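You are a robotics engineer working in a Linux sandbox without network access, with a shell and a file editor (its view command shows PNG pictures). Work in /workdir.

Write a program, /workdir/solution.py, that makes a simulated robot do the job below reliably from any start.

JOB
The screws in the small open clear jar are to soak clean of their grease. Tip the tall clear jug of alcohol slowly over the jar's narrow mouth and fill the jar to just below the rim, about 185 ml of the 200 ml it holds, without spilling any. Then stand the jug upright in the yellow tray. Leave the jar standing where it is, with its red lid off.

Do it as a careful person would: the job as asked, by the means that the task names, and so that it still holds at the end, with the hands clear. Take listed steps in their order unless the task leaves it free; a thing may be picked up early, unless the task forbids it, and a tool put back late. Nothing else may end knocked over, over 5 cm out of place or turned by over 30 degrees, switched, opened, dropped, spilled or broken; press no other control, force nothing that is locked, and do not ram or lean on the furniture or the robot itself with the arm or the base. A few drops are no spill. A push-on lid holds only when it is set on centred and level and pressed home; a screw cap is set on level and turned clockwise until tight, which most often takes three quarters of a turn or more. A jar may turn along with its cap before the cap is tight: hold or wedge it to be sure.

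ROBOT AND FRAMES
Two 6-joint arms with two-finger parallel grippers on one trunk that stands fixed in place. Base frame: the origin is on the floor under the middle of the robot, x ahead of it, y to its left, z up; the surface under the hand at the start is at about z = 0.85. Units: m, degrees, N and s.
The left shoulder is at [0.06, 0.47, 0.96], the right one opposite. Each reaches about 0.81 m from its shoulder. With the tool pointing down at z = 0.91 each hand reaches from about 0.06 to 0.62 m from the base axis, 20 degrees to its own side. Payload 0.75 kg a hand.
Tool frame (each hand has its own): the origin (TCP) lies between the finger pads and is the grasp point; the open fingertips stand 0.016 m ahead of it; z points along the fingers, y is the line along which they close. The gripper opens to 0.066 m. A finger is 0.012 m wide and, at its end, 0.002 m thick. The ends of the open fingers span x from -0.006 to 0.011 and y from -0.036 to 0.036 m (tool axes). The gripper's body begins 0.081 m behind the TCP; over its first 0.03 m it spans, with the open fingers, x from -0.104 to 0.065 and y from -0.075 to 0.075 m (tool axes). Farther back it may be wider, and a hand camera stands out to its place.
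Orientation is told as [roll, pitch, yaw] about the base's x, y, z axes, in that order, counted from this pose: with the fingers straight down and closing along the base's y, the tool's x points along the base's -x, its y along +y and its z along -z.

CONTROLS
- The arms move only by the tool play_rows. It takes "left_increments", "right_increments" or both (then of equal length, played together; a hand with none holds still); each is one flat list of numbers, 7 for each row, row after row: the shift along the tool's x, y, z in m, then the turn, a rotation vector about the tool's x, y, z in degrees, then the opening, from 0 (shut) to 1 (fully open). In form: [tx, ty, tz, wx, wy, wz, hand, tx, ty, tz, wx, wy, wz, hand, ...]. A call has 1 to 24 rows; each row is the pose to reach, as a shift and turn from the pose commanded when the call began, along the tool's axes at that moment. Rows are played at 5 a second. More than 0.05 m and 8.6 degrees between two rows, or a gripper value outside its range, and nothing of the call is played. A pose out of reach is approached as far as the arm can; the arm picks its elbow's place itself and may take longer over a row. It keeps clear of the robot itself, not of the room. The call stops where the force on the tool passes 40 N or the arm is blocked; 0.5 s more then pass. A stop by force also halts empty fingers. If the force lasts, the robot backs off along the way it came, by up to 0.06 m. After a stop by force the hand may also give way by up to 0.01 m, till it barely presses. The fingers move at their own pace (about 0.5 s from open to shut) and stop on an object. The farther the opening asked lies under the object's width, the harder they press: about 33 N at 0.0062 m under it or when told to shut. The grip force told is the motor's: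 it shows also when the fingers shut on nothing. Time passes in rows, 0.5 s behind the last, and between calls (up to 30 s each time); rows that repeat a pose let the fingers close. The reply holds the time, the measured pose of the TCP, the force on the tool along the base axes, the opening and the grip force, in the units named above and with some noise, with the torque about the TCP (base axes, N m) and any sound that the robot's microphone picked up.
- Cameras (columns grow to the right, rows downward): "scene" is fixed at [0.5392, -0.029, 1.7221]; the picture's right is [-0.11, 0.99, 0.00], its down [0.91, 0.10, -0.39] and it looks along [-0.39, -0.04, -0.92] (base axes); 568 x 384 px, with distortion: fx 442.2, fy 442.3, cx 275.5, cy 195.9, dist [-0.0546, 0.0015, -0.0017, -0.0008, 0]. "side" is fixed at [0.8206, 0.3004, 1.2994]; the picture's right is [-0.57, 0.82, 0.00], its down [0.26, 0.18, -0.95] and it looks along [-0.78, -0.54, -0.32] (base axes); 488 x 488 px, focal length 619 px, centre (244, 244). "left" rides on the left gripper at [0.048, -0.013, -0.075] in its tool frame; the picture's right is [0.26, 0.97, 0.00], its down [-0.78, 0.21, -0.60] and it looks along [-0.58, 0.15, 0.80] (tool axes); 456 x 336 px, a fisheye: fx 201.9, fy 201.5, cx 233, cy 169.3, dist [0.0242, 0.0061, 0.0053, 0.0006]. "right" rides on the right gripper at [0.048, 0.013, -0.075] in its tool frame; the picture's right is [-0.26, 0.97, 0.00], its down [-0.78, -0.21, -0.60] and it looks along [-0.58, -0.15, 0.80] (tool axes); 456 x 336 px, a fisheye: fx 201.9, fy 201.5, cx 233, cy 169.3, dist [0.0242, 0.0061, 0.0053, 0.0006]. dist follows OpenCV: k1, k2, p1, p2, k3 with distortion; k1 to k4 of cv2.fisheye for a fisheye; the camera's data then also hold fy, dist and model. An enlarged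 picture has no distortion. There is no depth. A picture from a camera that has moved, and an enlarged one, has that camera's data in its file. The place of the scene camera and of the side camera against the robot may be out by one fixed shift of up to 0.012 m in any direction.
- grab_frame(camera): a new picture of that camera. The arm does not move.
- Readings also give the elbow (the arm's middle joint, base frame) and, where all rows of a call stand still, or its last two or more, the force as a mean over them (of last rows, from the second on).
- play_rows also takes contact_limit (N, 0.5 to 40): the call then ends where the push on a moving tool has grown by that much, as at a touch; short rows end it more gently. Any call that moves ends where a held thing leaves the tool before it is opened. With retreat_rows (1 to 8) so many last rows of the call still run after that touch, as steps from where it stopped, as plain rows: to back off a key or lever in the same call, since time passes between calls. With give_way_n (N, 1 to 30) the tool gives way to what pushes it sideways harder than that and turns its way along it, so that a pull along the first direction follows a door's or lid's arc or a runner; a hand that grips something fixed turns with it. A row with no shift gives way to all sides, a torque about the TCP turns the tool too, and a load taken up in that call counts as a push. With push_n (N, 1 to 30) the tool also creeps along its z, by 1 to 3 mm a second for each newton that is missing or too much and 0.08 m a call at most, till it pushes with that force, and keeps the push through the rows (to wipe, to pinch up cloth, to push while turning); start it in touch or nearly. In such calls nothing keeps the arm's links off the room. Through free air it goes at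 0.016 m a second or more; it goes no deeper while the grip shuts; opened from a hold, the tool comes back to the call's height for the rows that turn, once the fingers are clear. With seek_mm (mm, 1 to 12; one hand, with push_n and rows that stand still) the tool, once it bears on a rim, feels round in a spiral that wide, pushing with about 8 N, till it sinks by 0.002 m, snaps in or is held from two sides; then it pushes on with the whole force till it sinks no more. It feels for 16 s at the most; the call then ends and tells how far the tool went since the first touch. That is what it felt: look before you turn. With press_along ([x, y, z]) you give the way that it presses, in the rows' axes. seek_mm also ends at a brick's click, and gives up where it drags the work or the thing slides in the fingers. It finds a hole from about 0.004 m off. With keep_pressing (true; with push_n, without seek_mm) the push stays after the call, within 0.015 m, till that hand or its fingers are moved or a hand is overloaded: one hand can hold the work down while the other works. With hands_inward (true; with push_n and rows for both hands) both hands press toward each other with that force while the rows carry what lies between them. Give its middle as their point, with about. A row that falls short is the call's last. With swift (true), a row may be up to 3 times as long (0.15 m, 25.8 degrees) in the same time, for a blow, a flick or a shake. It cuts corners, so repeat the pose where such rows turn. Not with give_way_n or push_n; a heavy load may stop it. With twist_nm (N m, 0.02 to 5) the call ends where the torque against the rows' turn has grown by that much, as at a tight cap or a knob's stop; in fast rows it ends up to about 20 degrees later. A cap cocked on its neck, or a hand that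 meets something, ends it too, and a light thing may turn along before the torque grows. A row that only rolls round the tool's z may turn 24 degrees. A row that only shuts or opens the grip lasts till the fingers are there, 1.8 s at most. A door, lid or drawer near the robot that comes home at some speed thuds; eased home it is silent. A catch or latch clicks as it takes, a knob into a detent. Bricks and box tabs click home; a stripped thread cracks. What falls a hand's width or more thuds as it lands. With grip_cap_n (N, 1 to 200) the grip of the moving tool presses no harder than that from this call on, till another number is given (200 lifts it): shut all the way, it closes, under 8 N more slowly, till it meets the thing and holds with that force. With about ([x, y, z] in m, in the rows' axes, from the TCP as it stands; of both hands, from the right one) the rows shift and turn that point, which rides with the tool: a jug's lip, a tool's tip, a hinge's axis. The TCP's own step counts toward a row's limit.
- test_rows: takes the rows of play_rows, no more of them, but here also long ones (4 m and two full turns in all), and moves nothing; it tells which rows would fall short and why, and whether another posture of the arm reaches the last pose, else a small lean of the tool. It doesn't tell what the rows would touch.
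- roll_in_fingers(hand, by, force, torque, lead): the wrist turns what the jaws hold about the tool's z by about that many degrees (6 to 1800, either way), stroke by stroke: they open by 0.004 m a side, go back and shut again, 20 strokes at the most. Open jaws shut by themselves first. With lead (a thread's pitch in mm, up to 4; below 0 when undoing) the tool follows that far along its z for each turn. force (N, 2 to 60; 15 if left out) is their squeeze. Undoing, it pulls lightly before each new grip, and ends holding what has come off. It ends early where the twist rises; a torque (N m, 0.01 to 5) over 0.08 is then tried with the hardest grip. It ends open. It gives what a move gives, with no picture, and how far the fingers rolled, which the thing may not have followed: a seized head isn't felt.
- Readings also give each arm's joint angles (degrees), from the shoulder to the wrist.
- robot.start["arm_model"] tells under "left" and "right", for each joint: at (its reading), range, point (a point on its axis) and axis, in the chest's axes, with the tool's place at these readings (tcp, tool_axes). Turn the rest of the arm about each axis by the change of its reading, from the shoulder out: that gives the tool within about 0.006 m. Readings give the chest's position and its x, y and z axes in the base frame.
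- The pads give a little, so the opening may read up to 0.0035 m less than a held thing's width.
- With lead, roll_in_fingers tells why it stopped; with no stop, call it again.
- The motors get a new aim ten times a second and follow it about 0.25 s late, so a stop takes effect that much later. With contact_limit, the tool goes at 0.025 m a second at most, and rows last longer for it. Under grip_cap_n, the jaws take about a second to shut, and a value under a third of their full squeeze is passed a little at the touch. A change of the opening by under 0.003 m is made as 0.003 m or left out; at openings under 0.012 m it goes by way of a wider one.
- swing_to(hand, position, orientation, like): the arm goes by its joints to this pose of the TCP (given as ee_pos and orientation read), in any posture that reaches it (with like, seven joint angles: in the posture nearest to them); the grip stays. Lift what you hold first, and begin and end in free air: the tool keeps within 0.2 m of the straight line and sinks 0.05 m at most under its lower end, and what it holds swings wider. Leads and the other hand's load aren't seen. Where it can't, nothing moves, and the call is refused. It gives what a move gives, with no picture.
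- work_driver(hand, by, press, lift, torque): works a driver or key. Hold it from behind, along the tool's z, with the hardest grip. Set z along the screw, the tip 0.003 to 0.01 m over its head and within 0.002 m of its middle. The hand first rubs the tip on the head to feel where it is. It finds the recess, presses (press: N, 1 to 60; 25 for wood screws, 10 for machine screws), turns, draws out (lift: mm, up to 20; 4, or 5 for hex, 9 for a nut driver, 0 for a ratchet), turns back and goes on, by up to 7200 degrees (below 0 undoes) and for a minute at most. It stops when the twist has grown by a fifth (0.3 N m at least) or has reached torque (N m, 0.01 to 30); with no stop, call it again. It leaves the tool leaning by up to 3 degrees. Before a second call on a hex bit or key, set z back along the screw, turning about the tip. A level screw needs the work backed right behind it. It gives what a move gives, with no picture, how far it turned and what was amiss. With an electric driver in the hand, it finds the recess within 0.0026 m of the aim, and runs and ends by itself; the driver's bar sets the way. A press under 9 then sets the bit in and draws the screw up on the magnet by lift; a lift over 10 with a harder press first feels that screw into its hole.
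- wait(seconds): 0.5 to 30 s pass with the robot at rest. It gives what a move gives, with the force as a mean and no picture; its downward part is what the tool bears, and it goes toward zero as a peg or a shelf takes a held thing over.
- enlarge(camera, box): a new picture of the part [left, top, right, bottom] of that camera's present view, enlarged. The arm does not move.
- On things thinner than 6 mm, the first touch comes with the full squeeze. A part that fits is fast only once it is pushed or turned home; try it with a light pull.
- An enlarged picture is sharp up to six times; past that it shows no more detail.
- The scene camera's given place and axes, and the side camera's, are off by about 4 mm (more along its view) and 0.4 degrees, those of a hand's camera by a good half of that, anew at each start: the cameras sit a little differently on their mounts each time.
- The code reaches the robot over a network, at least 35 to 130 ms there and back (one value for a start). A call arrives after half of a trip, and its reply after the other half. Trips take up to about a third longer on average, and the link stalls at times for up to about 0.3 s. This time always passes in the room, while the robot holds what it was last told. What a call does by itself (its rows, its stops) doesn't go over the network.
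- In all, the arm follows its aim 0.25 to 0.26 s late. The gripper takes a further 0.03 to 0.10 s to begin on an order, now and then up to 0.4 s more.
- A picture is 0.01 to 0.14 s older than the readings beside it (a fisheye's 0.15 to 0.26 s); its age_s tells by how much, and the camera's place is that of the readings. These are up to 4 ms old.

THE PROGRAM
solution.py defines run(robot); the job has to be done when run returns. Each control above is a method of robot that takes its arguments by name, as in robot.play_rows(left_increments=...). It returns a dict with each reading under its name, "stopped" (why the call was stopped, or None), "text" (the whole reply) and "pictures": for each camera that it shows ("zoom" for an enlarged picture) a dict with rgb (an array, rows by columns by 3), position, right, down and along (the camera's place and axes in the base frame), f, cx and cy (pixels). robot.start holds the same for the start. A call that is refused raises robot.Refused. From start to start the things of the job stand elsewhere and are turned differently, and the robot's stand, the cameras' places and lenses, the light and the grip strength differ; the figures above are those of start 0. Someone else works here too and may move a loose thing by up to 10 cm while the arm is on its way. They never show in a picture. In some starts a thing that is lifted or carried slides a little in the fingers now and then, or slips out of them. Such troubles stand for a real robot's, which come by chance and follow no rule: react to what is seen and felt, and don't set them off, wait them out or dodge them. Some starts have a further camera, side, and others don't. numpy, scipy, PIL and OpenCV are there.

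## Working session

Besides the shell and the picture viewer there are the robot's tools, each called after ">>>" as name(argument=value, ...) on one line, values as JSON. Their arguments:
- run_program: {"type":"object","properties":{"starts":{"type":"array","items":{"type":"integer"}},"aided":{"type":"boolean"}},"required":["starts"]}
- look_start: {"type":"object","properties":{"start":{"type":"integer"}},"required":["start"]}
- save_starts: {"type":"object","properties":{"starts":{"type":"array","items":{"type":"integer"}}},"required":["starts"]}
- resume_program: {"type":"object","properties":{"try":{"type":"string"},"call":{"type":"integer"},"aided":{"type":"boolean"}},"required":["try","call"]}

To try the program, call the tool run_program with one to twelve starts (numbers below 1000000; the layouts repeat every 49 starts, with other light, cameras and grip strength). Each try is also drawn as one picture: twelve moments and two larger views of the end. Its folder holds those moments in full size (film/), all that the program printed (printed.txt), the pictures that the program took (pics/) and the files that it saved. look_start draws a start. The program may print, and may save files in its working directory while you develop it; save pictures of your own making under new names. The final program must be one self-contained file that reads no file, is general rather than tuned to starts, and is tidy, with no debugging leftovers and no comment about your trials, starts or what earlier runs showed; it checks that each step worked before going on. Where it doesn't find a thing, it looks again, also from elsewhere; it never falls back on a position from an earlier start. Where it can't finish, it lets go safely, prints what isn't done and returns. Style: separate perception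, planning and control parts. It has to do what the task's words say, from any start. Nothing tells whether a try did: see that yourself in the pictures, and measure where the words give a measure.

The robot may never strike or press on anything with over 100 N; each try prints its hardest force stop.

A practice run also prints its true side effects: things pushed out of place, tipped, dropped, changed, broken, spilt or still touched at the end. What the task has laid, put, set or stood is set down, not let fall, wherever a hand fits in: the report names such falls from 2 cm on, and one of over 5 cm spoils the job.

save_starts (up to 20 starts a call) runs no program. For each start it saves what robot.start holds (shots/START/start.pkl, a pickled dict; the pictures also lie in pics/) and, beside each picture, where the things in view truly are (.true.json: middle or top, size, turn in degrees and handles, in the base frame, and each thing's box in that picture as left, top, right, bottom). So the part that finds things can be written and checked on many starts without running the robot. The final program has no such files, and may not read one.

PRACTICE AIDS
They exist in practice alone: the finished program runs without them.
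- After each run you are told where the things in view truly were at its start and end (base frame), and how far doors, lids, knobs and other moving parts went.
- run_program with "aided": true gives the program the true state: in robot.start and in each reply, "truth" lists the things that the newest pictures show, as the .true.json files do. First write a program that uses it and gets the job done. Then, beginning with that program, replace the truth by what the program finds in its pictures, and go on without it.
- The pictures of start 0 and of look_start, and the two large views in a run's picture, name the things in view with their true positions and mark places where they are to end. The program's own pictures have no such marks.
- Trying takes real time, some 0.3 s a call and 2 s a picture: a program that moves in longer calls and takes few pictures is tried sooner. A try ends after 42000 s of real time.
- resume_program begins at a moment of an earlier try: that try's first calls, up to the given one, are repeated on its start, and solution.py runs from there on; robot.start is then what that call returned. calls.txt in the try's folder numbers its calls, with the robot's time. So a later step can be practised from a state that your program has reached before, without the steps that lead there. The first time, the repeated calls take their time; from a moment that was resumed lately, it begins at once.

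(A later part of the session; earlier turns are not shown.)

>>> run_program(starts=[41,45], aided=true)

```text
start 41: the program ran to its end; ended at 39 s after 43 calls; force stops 0; side effects: alcohol jug is still touched; picture: runs/024_start41/film.png
truly, at the start (base frame, m): alcohol jug middle [0.433, -0.167, 0.91], turned -97.0 degrees; screw jar middle [0.438, 0.048, 0.891], turned -176.0 degrees; kitting tray floor top [0.289, -0.075, 0.853], turned 93.0 degrees; kitting tray middle [0.289, -0.075, 0.865], turned 93.0 degrees; hub bearing middle [0.56, 0.41, 0.875], slid to 0.0 (shut 0.0, open 0.006); lid middle [0.35, 0.3, 0.857], turned -90.0 degrees; wheel hub middle [0.56, 0.41, 0.861], turned -90.0 degrees; hub bearing middle [0.58, 0.325, 0.875], slid to 0.0 (shut 0.0, open 0.006); cable lug middle [0.562, 0.605, 0.856], turned -78.0 degrees; wheel hub middle [0.58, 0.325, 0.861], turned -90.0 degrees; power bank middle [0.55, -0.22, 0.86], turned 10.0 degrees; cable lug middle [0.55, 0.68, 0.856], turned -90.0 degrees; crimper ram middle [0.78, 0.47, 1.014], slid to -0.0 (shut 0.0, open 0.047); power bank middle [0.56, -0.07, 0.86], turned -10.0 degrees; crimper lever middle [0.806, 0.427, 1.125], turned to -0.0 degrees (shut 0.0, open 75.0); battery drawer middle [0.39, -0.271, 0.743], slid to 0.0 (shut 0.0, open 0.32)
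truly, at the end (base frame, m): alcohol jug middle [0.363, 0.077, 1.031], turned -96.0 degrees; screw jar middle [0.438, 0.048, 0.891], turned -176.0 degrees; kitting tray floor top [0.289, -0.075, 0.853], turned 93.0 degrees; kitting tray middle [0.289, -0.075, 0.865], turned 93.0 degrees; test cube middle [0.55, 0.15, 0.865], turned -80.0 degrees; lid middle [0.35, 0.3, 0.857], turned -90.0 degrees; test cube middle [0.58, 0.08, 0.865], turned -105.0 degrees; power bank middle [0.56, -0.07, 0.86], turned -10.0 degrees; hub bearing middle [0.58, 0.325, 0.875], slid to 0.0 (shut 0.0, open 0.006); wheel hub middle [0.58, 0.325, 0.861], turned -90.0 degrees; power bank middle [0.55, -0.22, 0.86], turned 10.0 degrees; hub bearing middle [0.56, 0.41, 0.875], slid to 0.0 (shut 0.0, open 0.006); arbor press ram middle [0.77, 0.18, 1.041], slid to -0.0 (shut 0.0, open 0.06); wheel hub middle [0.56, 0.41, 0.861], turned -90.0 degrees
truly, parts that move: hub bearing slides from 0 (shut) to 6 (open) mm: 0 at the start, 0 to 0 on the way, 0 at the end; crimper ram slides from 0 (shut) to 47 (open) mm: -0 at the start, -0 to -0 on the way, -0 at the end; crimper lever turns from 0 (shut) to 75 (open) degrees: -0 at the start, -0 to -0 on the way, -0 at the end; battery drawer slides from 0 (shut) to 320 (open) mm: 0 at the start, 0 to 0 on the way, 0 at the end; load stand ram slides from 0 (shut) to 60 (open) mm: -0 at the start, -0 to -0 on the way, -0 at the end; wheel drawer slides from 0 (shut) to 320 (open) mm: 0 at the start, 0 to 0 on the way, 0 at the end; load stand lever turns from 0 (shut) to 75 (open) degrees: -0 at the start, -0 to -0 on the way, -0 at the end; load stand zero button slides from 0 (shut) to 3 (open) mm: -0 at the start, -0 to -0 on the way, -0 at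 the end
vel
    Pour(carrier, self.filling, self.failed_yaws).run()
    ~~~~~~~~~~~~~~~~~~~~~~~~~~~~~~~~~~~~~~~~~~~~~~~~~^^
  File "solution.py", line 1901, in run
    self.take_places()
    ~~~~~~~~~~~~~~~~^^
  File "solution.py", line 2040, in g
    try: r=f(*a,**k)
           ~^^^^^^^^
  File "solution.py", line 1762, in take_places
    carrier.carry_up(self.plan.stage)
    ~~~~~~~~~~~~~~~~^^^^^^^^^^^^^^^^^
  File "solution.py", line 1612, in carry_up
    self.carry(goal)
    ~~~~~~~~~~^^^^^^
  File "solution.py", line 2115, in _carry
    raise RuntimeError('end of test')
RuntimeError: end of test

start 45: the program ran to its end; ended at 37 s after 45 calls; force stops 0; side effects: alcohol jug is still touched; picture: runs/024_start45/film.png
truly, at the start (base frame, m): alcohol jug middle [0.294, -0.31, 0.91], turned -143.0 degrees; screw jar middle [0.466, -0.086, 0.891], turned 173.0 degrees; kitting tray floor top [0.316, -0.102, 0.853], turned -78.0 degrees; hub bearing middle [0.56, 0.36, 0.875], slid to 0.0 (shut 0.0, open 0.006); cable lug middle [0.562, 0.555, 0.856], turned -78.0 degrees; wheel hub middle [0.56, 0.36, 0.861], turned -90.0 degrees; lid middle [0.35, 0.25, 0.857], turned -90.0 degrees; cable lug middle [0.55, 0.63, 0.856], turned -90.0 degrees; hub bearing middle [0.58, 0.275, 0.875], slid to 0.0 (shut 0.0, open 0.006); power bank middle [0.55, -0.27, 0.86], turned 10.0 degrees; wheel hub middle [0.58, 0.275, 0.861], turned -90.0 degrees; kitting tray middle [0.316, -0.102, 0.865], turned -78.0 degrees; crimper ram middle [0.78, 0.42, 1.014], slid to -0.0 (shut 0.0, open 0.047); battery drawer middle [0.39, -0.321, 0.743], slid to 0.0 (shut 0.0, open 0.32); crimper lever middle [0.806, 0.377, 1.125], turned to -0.0 degrees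 (shut 0.0, open 75.0)
truly, at the end (base frame, m): alcohol jug middle [0.427, -0.042, 1.004], turned -176.0 degrees; screw jar middle [0.466, -0.086, 0.891], turned 173.0 degrees; kitting tray floor top [0.316, -0.097, 0.853], turned -77.0 degrees; kitting tray middle [0.316, -0.097, 0.865], turned -77.0 degrees; power bank middle [0.56, -0.12, 0.86], turned -10.0 degrees; test cube middle [0.58, 0.03, 0.865], turned -105.0 degrees; test cube middle [0.55, 0.1, 0.865], turned -80.0 degrees; power bank middle [0.55, -0.27, 0.86], turned 10.0 degrees; lid middle [0.35, 0.25, 0.857], turned -90.0 degrees; load stand zero button middle [0.743, -0.063, 0.886], slid to -0.0 (shut 0.0, open 0.003); load stand ram middle [0.77, -0.18, 1.03], slid to -0.0 (shut 0.0, open 0.06); arbor press ram middle [0.77, 0.13, 1.041], slid to -0.0 (shut 0.0, open 0.06); hub bearing middle [0.58, 0.275, 0.875], slid to 0.0 (shut 0.0, open 0.006); wheel hub middle [0.58, 0.275, 0.861], turned -90.0 degrees; arbor press lever middle [0.796, 0.082, 1.184], turned to -0.0 degrees (shut 0.0, open 75.0); battery drawer middle [0.39, -0.321, 0.743], slid to 0.0 (shut 0.0, open 0.32)
truly, parts that move: hub bearing slides from 0 (shut) to 6 (open) mm: 0 at the start, 0 to 0 on the way, 0 at the end; crimper ram slides from 0 (shut) to 47 (open) mm: -0 at the start, -0 to -0 on the way, -0 at the end; battery drawer slides from 0 (shut) to 320 (open) mm: 0 at the start, 0 to 0 on the way, 0 at the end; crimper lever turns from 0 (shut) to 75 (open) degrees: -0 at the start, -0 to -0 on the way, -0 at the end; wheel drawer slides from 0 (shut) to 320 (open) mm: 0 at the start, 0 to 0 on the way, 0 at the end; frame drawer slides from 0 (shut) to 320 (open) mm: 0 at the start, 0 to 0 on the way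, 0 at the end; load stand ram slides from 0 (shut) to 60 (open) mm: -0 at the start, -0 to -0 on the way, -0 at the end; load stand zero button slides from 0 (shut) to 3 (open) mm: -0 at the start, -0 to -0 on the way, -0 at the end
vel
    Pour(carrier, self.filling, self.failed_yaws).run()
    ~~~~~~~~~~~~~~~~~~~~~~~~~~~~~~~~~~~~~~~~~~~~~~~~~^^
  File "solution.py", line 1901, in run
    self.take_places()
    ~~~~~~~~~~~~~~~~^^
  File "solution.py", line 2040, in g
    try: r=f(*a,**k)
           ~^^^^^^^^
  File "solution.py", line 1762, in take_places
    carrier.carry_up(self.plan.stage)
    ~~~~~~~~~~~~~~~~^^^^^^^^^^^^^^^^^
  File "solution.py", line 1612, in carry_up
    self.carry(goal)
    ~~~~~~~~~~^^^^^^
  File "solution.py", line 2115, in _carry
    raise RuntimeError('end of test')
RuntimeError: end of test
```

```bash
cd /workdir; ls runs | tr '\n' ' '; echo; wc -l src/*; cat runs/024_start41/log.txt | tail -80
```

```text
003_start6 004_start0 005_start0 006_start0 006_start49 007_start15 007_start19 007_start27 007_start31 007_start6 007_start9 008_start0 008_start2 008_start3 008_start4 009_start0 009_start12 009_start2 009_start20 009_start25 009_start3 009_start4 009_start9 010_start102 010_start151 010_start200 010_start249 010_start298 010_start347 010_start396 010_start4 010_start445 010_start494 010_start53 010_start543 011_start0 011_start1 011_start102 011_start12 011_start2 011_start20 011_start21 011_start25 011_start3 011_start4 011_start494 011_start9 012_start0 012_start1 012_start14 012_start2 012_start20 012_start21 012_start24 012_start25 012_start27 012_start38 012_start4 012_start7 013_start24 014_start24 015_start1 015_start11 015_start14 015_start16 015_start21 015_start24 015_start25 015_start28 015_start30 015_start37 015_start38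 015_start5 016_start10 016_start13 016_start17 016_start18 016_start22 016_start23 016_start26 016_start29 016_start32 016_start33 016_start34 016_start8 017_start17 017_start22 017_start24 017_start26 017_start28 017_start29 017_start3 017_start33 017_start34 017_start35 017_start36 017_start6 018_start24 018_start26 018_start28 018_start29 018_start3 018_start33 018_start34 018_start35 018_start36 018_start37 018_start38 018_start6 019_start17 019_start24 019_start26 019_start28 019_start29 019_start3 019_start34 019_start35 019_start36 019_start37 019_start38 019_start6 020_start17 020_start22 020_start24 020_start26 020_start28 020_start3 020_start33 020_start34 020_start35 020_start37 020_start38 020_start6 021_start39 021_start40 021_start41 021_start42 021_start43 021_start44 021_start45 021_start46 021_start47 021_start48 023_start17 023_start22 023_start27 023_start28 023_start3 023_start35 023_start38 023_start41 023_start44 023_start45 024_start41 024_start45 
  174 src/a_geometry.py
  330 src/b_fit.py
  122 src/c_bench.py
   91 src/d_liquid.py
  119 src/e_kinematics.py
  409 src/f_plan.py
  161 src/g_arm.py
   65 src/h_survey.py
  205 src/i_carry.py
  225 src/j_pour.py
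   98 src/k_job.py
 1999 total
  5.7 #2 follow right n 14 err [ 1.  -2.1 -0.1] 0.7 ease 14 z 1.1502 F 12 (0.01s)
  5.7 #5 find_tray [279.7 -68.7 888. ] share 1.00  (0.40s)
  5.7 #7 survey jug [ 428.  -162.6  970. ] jar [433.4  54.3 917. ] tray [279.7 -68.7 888. ] (1.30s)
  5.7 #7 plan_leg right lean 20 pours True tray True (1.45s)
 13.4 #8 follow right n 18 err [-3.   2.9  1.4] 0.3 ease 15 z 1.0576 F 16 (0.01s)
 13.4 #9 search_jug [  4.6 -13.8  -2.9] lean 1.7 q 0.77 (0.24s)
 13.4 #9 jug_surface 55.0 V 270 score 0.44 (0.01s)
 16.2 #10 follow right n 8 err [-2.5  1.9  0.2] 0.5 ease 52 z 0.9962 F 15 (0.01s)
 16.2 #11 search_jug [ 1.5  0.4 -0.5] lean 0.6 q 0.71 (0.10s)
 16.2 #11 jug_surface 57.0 V 260 score 0.41 (0.01s)
 16.2 #11 reach_for offset [ 7.1 -2.6 -0.3] errors [ 0.9 -0.  -0.  -0.1 -1.6 -0.4] (0.43s)
 18.9 #12 follow right n 9 err [-0.7  0.1  1. ] 0.4 ease 43 z 0.9426 F 7 (0.01s)
 18.9 #13 search_jug [ 0.8  0.2 -0.6] lean 0.4 q 0.62 (0.08s)
 22.0 #16 search_held_jug [-0.6  0.6  1.8] q 0.59 (0.65s)
 22.0 #16 track centre [ -2.1 -41.8 -27.2] axis [-0.353 -0.026 -0.935] depth 27.3 q 0.59 gap 0.006 tilt 1.2 1 (0.68s)
 24.5 #17 follow right n 5 err [-1.5 -1.7 -5.7] 1.0 ease 43 z 0.9585 F 13 (0.01s)
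 24.5 #18 track centre [ -2.2 -41.7 -27.2] axis [-0.352 -0.024 -0.936] depth 27.2 q 0.58 gap 0.006 tilt 1.8 2 (0.04s)
 25.7 #19 follow right n 2 err [ 0.5 -0.8 -2.8] 0.4 ease 48 z 0.9648 F 13 (0.01s)
 25.7 #20 track centre [ -2.2 -41.8 -27.2] axis [-0.351 -0.025 -0.936] depth 27.3 q 0.58 gap 0.006 tilt 1.9 2 (0.04s)
 25.7 #21 track centre [ -2.2 -41.7 -27.3] axis [-0.351 -0.024 -0.936] depth 27.3 q 0.59 gap 0.006 tilt 1.9 2 (0.03s)
 28.0 #24 follow right n 2 err [-1.1  1.1  1.4] 0.4 ease 48 z 0.9651 F 18 (0.01s)
 28.0 #25 track centre [ -2.2 -41.7 -27.3] axis [-0.351 -0.024 -0.936] depth 27.3 q 0.58 gap 0.006 tilt 0.8 0 (0.03s)
 28.0 #25 foot [ 436.4 -162.2  872.5]
 29.2 #26 follow right n 2 err [-1.2 -0.4 -1. ] 0.3 ease 47 z 0.9672 F 19 (0.01s)
 29.2 #27 track centre [ -2.2 -41.7 -27.3] axis [-0.351 -0.022 -0.936] depth 27.2 q 0.58 gap 0.006 tilt 2.1 2 (0.04s)
 29.2 #27 foot [ 435.9 -141.8  873.3]
 30.4 #28 follow right n 2 err [-0.8 -0.2 -0.2] 0.3 ease 48 z 0.9818 F 20 (0.01s)
 30.4 #29 track centre [ -2.2 -41.7 -27.4] axis [-0.35  -0.02  -0.936] depth 27.3 q 0.59 gap 0.006 tilt 4.6 5 (0.04s)
 30.4 #29 foot [ 425.3 -112.5  886.8]
 31.6 #30 follow right n 2 err [-0.1  0.2 -0.4] 0.5 ease 50 z 1.0004 F 21 (0.01s)
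 31.6 #31 track centre [ -2.2 -41.7 -27.3] axis [-0.352 -0.02  -0.936] depth 27.2 q 0.57 gap 0.006 tilt 7.0 7 (0.04s)
 31.6 #31 foot [408.7 -79.  904. ]
 32.8 #32 follow right n 2 err [-1.2  0.1 -0.7] 0.3 ease 50 z 1.0210 F 22 (0.01s)
 32.8 #33 track centre [ -2.2 -41.7 -27.5] axis [-0.351 -0.02  -0.936] depth 27.3 q 0.56 gap 0.006 tilt 10.3 10 (0.04s)
 32.8 #33 foot [387.9 -41.4 923.6]
 34.0 #34 follow right n 2 err [-0.5  0.3 -0.3] 0.2 ease 41 z 1.0417 F 23 (0.01s)
 34.0 #35 track centre [ -2.1 -41.6 -27.7] axis [-0.35  -0.02  -0.936] depth 27.5 q 0.56 gap 0.006 tilt 14.1 14 (0.04s)
 34.0 #35 foot [369.3  -1.7 943.3]
 35.3 #36 follow right n 2 err [ 0.   0.  -0.1] 0.4 ease 32 z 1.0590 F 26 (0.01s)
 35.3 #37 track centre [ -2.2 -41.7 -27.5] axis [-0.35  -0.02  -0.936] depth 27.4 q 0.57 gap 0.006 tilt 18.0 18 (0.03s)
 35.3 #37 foot [356.   36.5 960. ]
 36.5 #38 follow right n 2 err [ 1.  -0.5 -0.6] 0.3 ease 23 z 1.0696 F 25 (0.00s)
 36.5 #39 track centre [ -2.3 -41.6 -27.5] axis [-0.348 -0.021 -0.937] depth 27.5 q 0.54 gap 0.006 tilt 23.0 23 (0.03s)
 36.5 #39 foot [349.8  72.8 970.7]
 37.7 #40 follow right n 2 err [ 0.8 -0.5  1.2] 0.4 ease 18 z 1.0750 F 27 (0.00s)
 37.7 #41 track centre [ -2.4 -41.7 -27.3] axis [-0.352 -0.02  -0.936] depth 27.2 q 0.52 gap 0.006 tilt 26.6 27 (0.03s)
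 37.7 #41 foot [350.7  96.7 975.8]
 38.9 #42 follow right n 2 err [1.2 0.8 1.3] 0.5 ease 16 z 1.0752 F 8 (0.00s)
 38.9 #43 track centre [ -2.4 -41.7 -27.3] axis [-0.351 -0.019 -0.936] depth 27.2 q 0.51 gap 0.006 tilt 28.0 28 (0.03s)
 38.9 #43 foot [353.1 105.2 976.3]
 38.9 #43 Traceback (most recent call last):
  File "solution.py", line 2102, in run
    try: _run(robot)
         ~~~~^^^^^^^
  File "solution.py", line 2002, in run
    job.step()
    ~~~~~~~~^^
  File "solution.py", line 1944, in step
    self.travel(leg, self.carrier)
    ~~~~~~~~~~~^^^^^^^^^^^^^^^^^^^
  File "solution.py", line 1957, in travel
    Pour(carrier, self.filling, self.failed_yaws).run()
    ~~~~~~~~~~~~~~~~~~~~~~~~~~~~~~~~~~~~~~~~~~~~~~~~~^^
  File "solution.py", line 1901, in run
    self.take_places()
    ~~~~~~~~~~~~~~~~^^
  File "solution.py", line 2040, in g
    try: r=f(*a,**k)
           ~^^^^^^^^
  File "solution.py", line 1762, in take_places
    carrier.carry_up(self.plan.stage)
    ~~~~~~~~~~~~~~~~^^^^^^^^^^^^^^^^^
  File "solution.py", line 1612, in carry_up
    self.carry(goal)
    ~~~~~~~~~~^^^^^^
  File "solution.py", line 2115, in _carry
    raise RuntimeError('end of test')
RuntimeError: end of test

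 38.9 #43 end real 65
```

```bash
cd /workdir; cat runs/024_start45/log.txt | tail -80; cat exp/x24.py
```

```text
 10.3 #9 search_jug [  2.2 -15.6   5.2] lean 2.8 q 0.76 (0.25s)
 10.3 #9 jug_surface 52.0 V 284 score 0.61 (0.01s)
 12.7 #10 follow right n 7 err [ 0.8  1.1 -0.5] 0.5 ease 35 z 0.9967 F 6 (0.01s)
 12.7 #11 search_jug [ 0.7  0.7 -1.5] lean 0.7 q 0.67 (0.10s)
 12.7 #11 jug_surface 51.0 V 289 score 0.38 (0.01s)
 12.7 #11 reach_for offset [ 0.7 -0.1 -0.2] errors [ 0.   0.1  0.2  2.4 -2.   0.1] (0.44s)
 15.6 #12 follow right n 10 err [ 0.8  0.2 -0.9] 0.3 ease 37 z 0.9369 F 7 (0.01s)
 15.6 #13 search_jug [-0.2  0.2 -0.9] lean 0.5 q 0.66 (0.08s)
 18.7 #16 search_held_jug [2.6 3.5 1.6] q 0.58 (0.65s)
 18.7 #16 track centre [  0.5 -39.6 -32.1] axis [-0.007 -0.02  -1.   ] depth 32.8 q 0.58 gap 0.004 tilt 1.7 1 (0.69s)
 21.1 #17 follow right n 5 err [-1.8 -0.1 -2.7] 0.6 ease 38 z 0.9563 F 14 (0.01s)
 21.1 #18 track centre [  0.5 -39.6 -32. ] axis [-0.008 -0.022 -1.   ] depth 32.9 q 0.57 gap 0.004 tilt 1.7 1 (0.04s)
 21.1 #19 track centre [  0.5 -39.6 -32.1] axis [-0.008 -0.022 -1.   ] depth 32.9 q 0.58 gap 0.004 tilt 1.7 1 (0.04s)
 23.4 #22 follow right n 2 err [-0.8 -0.8 -0.6] 0.5 ease 41 z 0.9579 F 14 (0.01s)
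 23.4 #23 track centre [  0.5 -39.6 -32.1] axis [-0.008 -0.021 -1.   ] depth 32.9 q 0.57 gap 0.004 tilt 1.3 3 (0.04s)
 23.4 #23 foot [ 302.9 -302.1  871.2]
 24.7 #24 follow right n 2 err [-0.8 -0.4 -1.3] 0.4 ease 43 z 0.9639 F 15 (0.01s)
 24.7 #25 track centre [ -0.7 -40.1 -29.9] axis [-0.044 -0.027 -0.999] depth 31.0 q 0.56 gap 0.0034 tilt 2.7 2 (0.03s)
 24.7 #25 foot [ 307.2 -289.9  874.6]
 25.8 #26 follow right n 2 err [-1.2 -0.6  0.8] 0.3 ease 48 z 0.9766 F 15 (0.01s)
 25.8 #27 track centre [ -0.7 -40.1 -29.9] axis [-0.043 -0.029 -0.999] depth 31.0 q 0.56 gap 0.0034 tilt 3.9 4 (0.03s)
 25.8 #27 foot [ 315.9 -266.7  885.7]
 27.1 #28 follow right n 2 err [ 1.5 -1.9  1.7] 0.4 ease 48 z 0.9917 F 13 (0.01s)
 27.1 #29 search_held_jug [ -6.3  -2.5 -28.5] q 0.59 (0.61s)
 27.1 #29 track centre [  6.8 -40.   -1.6] axis [ 0.06  -0.113 -0.992] depth 6.5 q 0.59 gap 0.0031 tilt 12.5 10 (0.65s)
 27.1 #29 foot [ 327.7 -224.1  872.2]
 28.9 #30 follow right n 2 err [ 0.1 -0.5 -0.4] 0.3 ease 46 z 1.0065 F 17 (0.02s)
 28.9 #31 track centre [  3.4 -40.2  -4.2] axis [ 0.097 -0.026 -0.995] depth 5.5 q 0.54 gap 0.0028 tilt 13.0 14 (0.03s)
 28.9 #31 foot [ 353.  -187.8  887.7]
 30.1 #32 follow right n 2 err [-0.6  0.1 -0.3] 0.5 ease 44 z 1.0244 F 18 (0.00s)
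 30.1 #33 track centre [  3.4 -40.   -4.5] axis [ 0.098 -0.027 -0.995] depth 5.9 q 0.56 gap 0.0028 tilt 16.8 17 (0.04s)
 30.1 #33 foot [ 366.9 -145.2  905.3]
 31.2 #34 follow right n 2 err [0.3 0.1 0. ] 0.3 ease 42 z 1.0419 F 20 (0.00s)
 31.2 #35 track centre [  3.4 -40.   -4.4] axis [ 0.095 -0.024 -0.995] depth 5.7 q 0.57 gap 0.0028 tilt 20.7 21 (0.04s)
 31.2 #35 foot [ 384.3 -103.5  922.6]
 32.6 #36 follow right n 2 err [1.7 0.6 0.4] 0.4 ease 35 z 1.0564 F 21 (0.00s)
 32.6 #37 track centre [  3.6 -40.3  -3.8] axis [ 0.09  -0.018 -0.996] depth 4.9 q 0.58 gap 0.0028 tilt 24.6 26 (0.03s)
 32.6 #37 foot [403.3 -63.9 936.7]
 33.8 #38 follow right n 2 err [ 0.4 -0.9 -1.2] 0.1 ease 24 z 1.0634 F 24 (0.00s)
 33.8 #39 track centre [  4.3 -40.5  -3.8] axis [ 0.098 -0.016 -0.995] depth 4.8 q 0.55 gap 0.0028 tilt 27.3 28 (0.04s)
 33.8 #39 foot [418.7 -37.  944. ]
 34.9 #40 follow right n 2 err [1.1 0.3 0.2] 0.4 ease 19 z 1.0679 F 27 (0.00s)
 34.9 #41 track centre [  3.4 -40.4  -3.3] axis [ 0.082  0.003 -0.997] depth 3.5 q 0.54 gap 0.0028 tilt 27.7 30 (0.03s)
 34.9 #41 foot [431.2 -21.5 947.7]
 36.1 #42 follow right n 2 err [ 0.3 -0.5 -0.3] 0.2 ease 16 z 1.0680 F 26 (0.01s)
 36.1 #43 track centre [  3.4 -40.2  -3.6] axis [ 0.085  0.003 -0.996] depth 3.8 q 0.55 gap 0.0028 tilt 28.7 31 (0.03s)
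 36.1 #43 foot [436.9 -14.2 948.3]
 37.3 #44 follow right n 2 err [ 0.8 -0.2 -1.5] 0.4 ease 16 z 1.0669 F 26 (0.00s)
 37.3 #45 track centre [  3.4 -40.2  -3.7] axis [ 0.085  0.003 -0.996] depth 3.8 q 0.55 gap 0.0028 tilt 28.7 31 (0.04s)
 37.3 #45 foot [439.6 -12.2 947.2]
 37.3 #45 Traceback (most recent call last):
  File "solution.py", line 2102, in run
    try: _run(robot)
         ~~~~^^^^^^^
  File "solution.py", line 2002, in run
    job.step()
    ~~~~~~~~^^
  File "solution.py", line 1944, in step
    self.travel(leg, self.carrier)
    ~~~~~~~~~~~^^^^^^^^^^^^^^^^^^^
  File "solution.py", line 1957, in travel
    Pour(carrier, self.filling, self.failed_yaws).run()
    ~~~~~~~~~~~~~~~~~~~~~~~~~~~~~~~~~~~~~~~~~~~~~~~~~^^
  File "solution.py", line 1901, in run
    self.take_places()
    ~~~~~~~~~~~~~~~~^^
  File "solution.py", line 2040, in g
    try: r=f(*a,**k)
           ~^^^^^^^^
  File "solution.py", line 1762, in take_places
    carrier.carry_up(self.plan.stage)
    ~~~~~~~~~~~~~~~~^^^^^^^^^^^^^^^^^
  File "solution.py", line 1612, in carry_up
    self.carry(goal)
    ~~~~~~~~~~^^^^^^
  File "solution.py", line 2115, in _carry
    raise RuntimeError('end of test')
RuntimeError: end of test

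 37.3 #45 end real 105
_stretches=stretches
def _carry(self,goal,checked=True):
    path=plan_carry(self.grip,self.jug(),goal,self.bench.jar+self.offset,self.headroom,self.other.links.balls(self.other.pose))
    for poses in _stretches(path,0.11,22.0):
        for k in range(0,len(poses),2):
            self.arm.follow(poses[k:k+2]);self.track();log('foot',mm(apply(self.jug(),-JUG_HEIGHT*UP)))
    raise RuntimeError('end of test')
Carrier.carry=_carry
plan_stopover=lambda *a:None
```

```bash
cd /workdir; cat src/a_geometry.py src/g_arm.py src/h_survey.py
```

```text
"""Fill the screw jar with alcohol from the jug, then stand the jug in the yellow tray.

The jug is too wide for the gripper, so one hand pinches its wall at the rim and pours over the opposite side,
while the other hand's camera watches the lip and the level in the jar. Lengths are in metres, angles in degrees
unless noted, and poses are 4 x 4 matrices in the base frame.
"""
import time
from collections import Counter

import cv2
import numpy as np
from scipy.optimize import least_squares
from scipy.sparse import csgraph, csr_matrix
from scipy.spatial import KDTree
from scipy.spatial.transform import Rotation

# ================================================================ the things

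TABLE_Z = 0.85
JUG_HEIGHT, JUG_RIM_R, JUG_FOOT_R, JUG_WALL = 0.120, 0.042, 0.037, 0.002
JUG_TAPER = (JUG_RIM_R - JUG_FOOT_R) / JUG_HEIGHT
JAR_HEIGHT, JAR_BODY_R, JAR_NECK_R = 0.0825, 0.033, 0.025
RING_HEIGHT, RING_R = 0.067, 0.0265
RING_TO_MOUTH = JAR_HEIGHT - RING_HEIGHT
TRAY_HALF, TRAY_HEIGHT, TRAY_FLOOR = np.array([0.10, 0.07]), 0.030, 0.003

# ================================================================ geometry

UP = np.array([0.0, 0.0, 1.0])


def norm(v):
    return np.linalg.norm(v, axis=-1)


def dot(a, b):
    return (a * b).sum(-1)


def unit(v):
    v = np.asarray(v, float)
    return v / (norm(v)[..., None] + 1e-12)


def heading(degrees):
    a = np.radians(degrees)
    return np.stack([np.cos(a), np.sin(a), np.zeros_like(a)], -1)


def azimuth(v):
    return np.degrees(np.arctan2(v[..., 1], v[..., 0]))


def wrapped(degrees):
    return (degrees + 180) % 360 - 180


def angle_between(a, b):
    return np.degrees(np.arccos(np.clip(dot(unit(a), unit(b)), -1, 1)))


def turn(axis, degrees):
    vectors = unit(axis) * np.radians(degrees)[..., None]
    return Rotation.from_rotvec(vectors.reshape(-1, 3)).as_matrix().reshape(vectors.shape + (3,))


def turn_onto(a, b):
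    """The least rotation that takes direction a to direction b."""
    return turn(np.cross(a, b), angle_between(a, b))


def pose(R, p):
    p = np.asarray(p, float)
    T = np.zeros(np.broadcast_shapes(R.shape[:-2], p.shape[:-1]) + (4, 4))
    T[..., :3, :3], T[..., :3, 3], T[..., 3, 3] = R, p, 1
    return T


def standing(centre, axis=UP):
    return pose(turn_onto(UP, axis), centre)


def origin(T):
    return T[..., :3, 3]


def axis_of(T):
    return T[..., :3, 2]


def shifted(T, d):
    return pose(T[..., :3, :3], origin(T) + d)


def inverse(T):
    return np.linalg.inv(T)


def apply(T, points):
    """One point or a list of points, carried by one pose or by many."""
    points = np.asarray(points, float)
    moved = np.atleast_2d(points) @ np.swapaxes(T[..., :3, :3], -1, -2) + origin(T)[..., None, :]
    return moved[..., 0, :] if points.ndim == 1 else moved


def blend(A, B, s):
    """Poses at the fractions s of the straight way from A to B."""
    s = np.asarray(s)[:, None]
    w = Rotation.from_matrix(A[:3, :3].T @ B[:3, :3]).as_rotvec()
    return pose(A[:3, :3] @ Rotation.from_rotvec(w * s).as_matrix(), (1 - s) * origin(A) + s * origin(B))


def eased(count):
    """Fractions of a way that starts and ends gently, one a step."""
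    return 0.5 - 0.5 * np.cos(np.pi * np.arange(1, count + 1) / count)


def separation(A, B):
    """Distance and angle between poses."""
    cosine = ((A[..., :3, :3] * B[..., :3, :3]).sum((-1, -2)) - 1) / 2
    return norm(origin(A) - origin(B)), np.degrees(np.arccos(np.clip(cosine, -1, 1)))


def spokes(axis, count, first=(1.0, 0.1, 0.0)):
    """Unit vectors evenly spaced round an axis."""
    a = unit(first - dot(first, axis) * axis)
    t = np.linspace(0, 2 * np.pi, count, endpoint=False)[:, None]
    return np.cos(t) * a + np.sin(t) * np.cross(axis, a)


def mesh(*ranges):
    """All combinations of values from several ranges, one a row."""
    return np.stack(np.meshgrid(*ranges, indexing="ij"), -1).reshape(-1, len(ranges))


def cylinder_points(levels, count=12):
    """Points on circles round the z axis, given as (height, radius)."""
    return np.concatenate([z * UP + r * spokes(UP, count) for z, r in levels])


JUG_POINTS = cylinder_points([(0, JUG_RIM_R), (-JUG_HEIGHT, JUG_FOOT_R)], 16)
JAR_POINTS = cylinder_points([(RING_TO_MOUTH, JAR_NECK_R), (0, 0.028), (-0.017, JAR_BODY_R), (-0.04, JAR_BODY_R),
                              (-RING_HEIGHT, JAR_BODY_R)])


def jug_pose(lip, yaw, tilt, up=UP):
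    """The jug with its lip at a point, tipped by tilt towards the direction yaw. Its x axis points at the lip."""
    R = turn_onto(UP, up) @ turn(UP, yaw) @ turn([0, 1, 0], tilt)
    return pose(R, lip - JUG_RIM_R * R[..., :, 0])


def lip_of(jug, up):
    """The lowest point of the tipped jug's rim."""
    return origin(jug) + JUG_RIM_R * unit(dot(axis_of(jug), up) * axis_of(jug) - up)


def facing(ring, jug):
    """The ring's pose, turned about its axis till x points the way the jug is tipped."""
    up = axis_of(ring)
    aside = unit(np.cross(up, axis_of(jug)))
    return pose(np.column_stack([np.cross(aside, up), aside, up]), origin(ring))


def lip_state(ring, jug):
    """How far the lip lies ahead of, beside and above the ring's centre, and the jug's tilt."""
    up = axis_of(ring)
    return np.append(apply(inverse(facing(ring, jug)), lip_of(jug, up)), angle_between(up, axis_of(jug)))


def ring_for(state, jug, up):
    """The ring's pose that puts the jug into a lip state, with its axis as near to up as that allows."""
    up = turn(np.cross(axis_of(jug), up), state[3]) @ axis_of(jug)
    ring = facing(standing(np.zeros(3), up), jug)
    return shifted(ring, lip_of(jug, up) - apply(ring, state[:3]))
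# ================================================================ control: one arm

TOOL_DOWN = np.diag([-1.0, 1.0, -1.0])

# How far each joint trails its command under load (sag) and friction (play); both grow with the wrist's reach.
JOINT_SAG, SAG_PER_METRE = np.radians([[0, 1.3, -0.75, 0, 0, 0], [0, -4.8, 1.7, 0, 0, 0]])
JOINT_PLAY, PLAY_PER_METRE = np.radians([[0.2, 0.37, 0.42, 0.35, 0.33, 0.33], [0, 1.75, 0, 0, 0, 0]])


class Setback(Exception):
    """A step did not work out; the job is taken up again from a fresh look at the bench."""


class Missing(Setback):
    """A thing does not show from any viewpoint."""


class Stop(Setback):
    """A move ended early because of the force on the tool."""


class Slip(Setback):
    """The jug slid in the fingers or left them."""


def stretches(path, speed, rate):
    """Cuts a dense path into eased runs of rows, one for each call; speed and rate of turn are peak values."""
    distance, angle = separation(path[:-1], path[1:])
    times = np.append(0, np.cumsum(np.maximum(distance / speed, angle / rate) + 1e-9))
    rows = np.pi / 2 * ROWS_PER_SECOND * times[-1]
    calls = int(rows // ROWS_PER_CALL) + 1
    for call in range(calls):
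        wanted = (call + eased(max(2, int(rows / calls) + 1))) / calls * times[-1]
        places = np.minimum(np.interp(wanted, times, np.arange(len(path))), len(path) - 1 - 1e-6)
        yield [blend(path[int(i)], path[int(i) + 1], [i % 1])[0] for i in places]


def take_picture(robot, camera):
    return View(robot.grab_frame(camera=camera)["pictures"][camera])


def enlarge(robot, camera, view, point, reach):
    """An enlarged picture of what lies round a point, for a camera that has not moved since it took view."""
    return View(robot.enlarge(camera=camera, box=view.box_around(point, reach))["pictures"]["zoom"])


class Arm:
    """Moves one arm along tool poses, leading each joint by what its friction and load hold back.

    The robot reads and takes poses as if its joints had no errors: nominal models it so, links as it truly is.
    """

    def __init__(self, robot, name):
        self.robot, self.name = robot, name
        self.nominal, self.links = Linkage(robot.start, name), Linkage(robot.start, name)
        self.opening, self.stopped, self.sightings = 1.0, False, []
        self.take_reading(robot.start)
        self.mount = inverse(View(robot.start["pictures"][name]).pose()) @ self.pose
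        self.command, self.sag = self.joints, JOINT_SAG

    @property
    def pose(self):
        return self.links.tool(self.joints)

    def take_reading(self, reply):
        R = Rotation.from_euler("xyz", reply[self.name + "_orientation"], degrees=True).as_matrix()
        self.joints = self.nominal.joints(pose(R @ TOOL_DOWN, reply[self.name + "_ee_pos"]))
        self.gap = reply[self.name + "_finger_gap"]

    def look(self):
        view = take_picture(self.robot, self.name)
        reading = view.pose() @ self.mount
        self.joints = self.nominal.joints(reading)
        view.move(self.pose @ inverse(reading))
        return view

    def calibrate(self, jug, place, tolerance):
        """Learns the joints' errors from the standing jug as the hand's camera sees it; returns its true pose."""
        held = inverse(self.pose) @ jug
        sightings = self.sightings + [(self.joints, held, place)]
        errors = joint_errors(self.nominal, sightings)
        if norm(origin(self.nominal.tool(self.joints + errors) @ held) - place) > tolerance:
            raise Setback("the jug is not where it stood")
        self.sightings, self.links.errors = sightings, errors
        jug = self.pose @ held
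        return pose(turn_onto(axis_of(jug), UP) @ jug[:3, :3], origin(jug))

    def play(self, commands):
        """Sends one set of joint angles a row."""
        steps = inverse(self.nominal.tool(self.command)) @ self.nominal.tool(np.array(commands))
        rows = np.column_stack([origin(steps), Rotation.from_matrix(steps[:, :3, :3]).as_rotvec(degrees=True),
                                np.full(len(steps), self.opening)])
        try:
            reply = self.robot.play_rows(**{self.name + "_increments": rows.ravel().tolist()})
        except self.robot.Refused as refusal:
            raise Setback(f"a move of the {self.name} arm was refused ({refusal})") from None
        self.take_reading(reply)
        self.stopped = bool(reply["stopped"])
        self.command = self.joints if self.stopped else commands[-1]
        if self.stopped:
            raise Stop(f"the {self.name} arm was stopped ({reply['stopped']})")

    def drag(self, T):
        """Each joint's sag and play at a tool pose."""
        reach = norm((self.links.wrist(T) - self.links.shoulder)[:2])
        return self.sag + reach * SAG_PER_METRE, JOINT_PLAY + reach * PLAY_PER_METRE

    def lead(self, poses):
        """The commands under which the tool should pass through these poses, and each joint's sense at the end.

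        That sense is zero for a joint that is at rest then, or has only just turned round.
        """
        held, offset = self.joints, self.command - self.joints
        commands, travel = [], np.zeros(6)
        for T in poses:
            step, (sag, play) = self.links.joints(T) - held, self.drag(T)
            step[np.abs(step) < np.radians(0.06)] = 0
            held, travel = held + step, np.where(step * travel < 0, 0, travel) + step
            aim = np.where(travel != 0, sag + np.sign(travel) * play, offset)
            offset = offset + np.clip(aim - offset, -np.radians(1.5), np.radians(1.5))
            commands.append(held + offset)
        return commands, np.sign(travel) * (np.abs(travel) > np.radians(0.25)) * np.isclose(offset, aim)

    def follow(self, poses, in_free_air=True):
        """Plays one pose a row; in free air, it learns each joint's sag from how far it trails its command."""
        before = self.joints
        commands, sense = self.lead(poses)
        self.play(commands)
        if in_free_air:
            sag, play = self.drag(self.pose)
            lag = self.command - self.joints - sag
            slid = (np.abs(self.joints - before) > np.radians(0.15)) & (sense != 0)
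            self.sag = self.sag + 0.5 * (lag - np.where(slid, sense * play, np.clip(lag, -play, play)))

    def glide(self, path, speed, rate):
        for poses in stretches(path, speed, rate):
            self.follow(poses)

    def move(self, T, speed=0.08, rate=20.0):
        self.glide(np.array([self.pose, T]), speed, rate)

    def swing(self, T):
        self.glide(self.links.by_joints(self.pose, T), 0.17, 32.0)

    def recover(self):
        """After a stop far out, raises the shoulder and then bends the elbow: singly, they read as less force."""
        if self.stopped and np.degrees(self.joints[2]) < 45:
            for shoulder, elbow in ((-11, -2), (1, 10)):
                change = np.outer(np.linspace(0, 1, 20), np.radians([0, shoulder, elbow, 0, 0, 0]))
                wrists = self.links.wrist(self.links.tool(self.joints + change))
                self.glide(pose(self.pose[:3, :3], origin(self.pose) + wrists - wrists[0]), 0.05, 20.0)

    def park(self):
        self.recover()
        parked = self.links.tool(PARK_JOINTS)
        if separation(self.pose, parked)[0] > 0.04:
            self.swing(parked)

    def set_opening(self, *openings):
        for self.opening in openings:
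            self.play([self.command] * 3)
# ================================================================ control: looking over the bench

JAR_FOUND, JUG_FOUND, TRAY_FOUND = 0.6, 0.5, 0.6
LOOKOUTS = np.radians([[-30, -10, 70, 0, 115, -30], [-60, 10, 50, 0, 115, -60]])


def find_jar(view, closer):
    """The centre of the jar's ring, or None. closer(point, reach) gives an enlarged picture."""
    fits = [fit_ring(view, standing(place), 0.008, *view.doubt()) for place in jar_candidates(view)]
    for ring, share in sorted(fits, key=lambda fit: -fit[1])[:2]:
        if share > 0.3:
            ring, share = fit_ring(closer(origin(ring), 0.06), ring, 0.006, *view.doubt())
            if share > JAR_FOUND:
                return view.at_height(origin(ring), TABLE_Z + RING_HEIGHT)
    return None


def find_jug(view, closer, hints):
    """The centre of the standing jug's rim, or None. hints are places where it was last stood."""
    fits = [fit_jug(view, standing(place), 0.025, *view.doubt()) for place in [*hints, *jug_candidates(view)]]
    for jug, quality in sorted(fits, key=lambda fit: -fit[1])[:3]:
        if quality > 0.3:
            jug = standing(view.at_height(origin(jug), TABLE_Z + JUG_HEIGHT))
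            jug, quality = fit_jug(closer(origin(jug) - 0.05 * UP, 0.09), jug, 0.012, *view.doubt())
            if quality > JUG_FOUND:
                return view.at_height(origin(jug), TABLE_Z + JUG_HEIGHT)
    return None


def viewpoints(robot, arms):
    """Names cameras one after another: the fixed ones, then those on the hands, each brought over the bench."""
    yield "scene"
    if "side" in robot.start["pictures"]:
        yield "side"
    for arm in arms:
        mirror = np.array([arm.links.side, 1, 1, 1, 1, arm.links.side])
        for joints in LOOKOUTS:
            arm.swing(arm.links.tool(joints * mirror))
            yield arm.name
        arm.park()


def survey(robot, arms, hints):
    """Finds the jug, the jar and the tray with the arms out of the way."""
    for arm in arms:
        arm.park()
    jug = jar = tray = overview = None
    for camera in viewpoints(robot, arms):
        view = take_picture(robot, camera)
        overview = overview or view

        def closer(point, reach):
            return enlarge(robot, camera, view, point, reach)

        jar = find_jar(view, closer) if jar is None else jar
        jug = find_jug(view, closer, hints) if jug is None else jug
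        if tray is None:
            tray, share = find_tray(view)
            tray = tray if share > TRAY_FOUND else None
        missing = [name for name, found in (("jug", jug), ("jar", jar), ("tray", tray)) if found is None]
        if not missing:
            for arm in arms:
                arm.park()
            return Bench(jug, jar, tray, Clutter(overview, jug, jar), overview)
    raise Missing("no camera shows the " + " or the ".join(missing))
```

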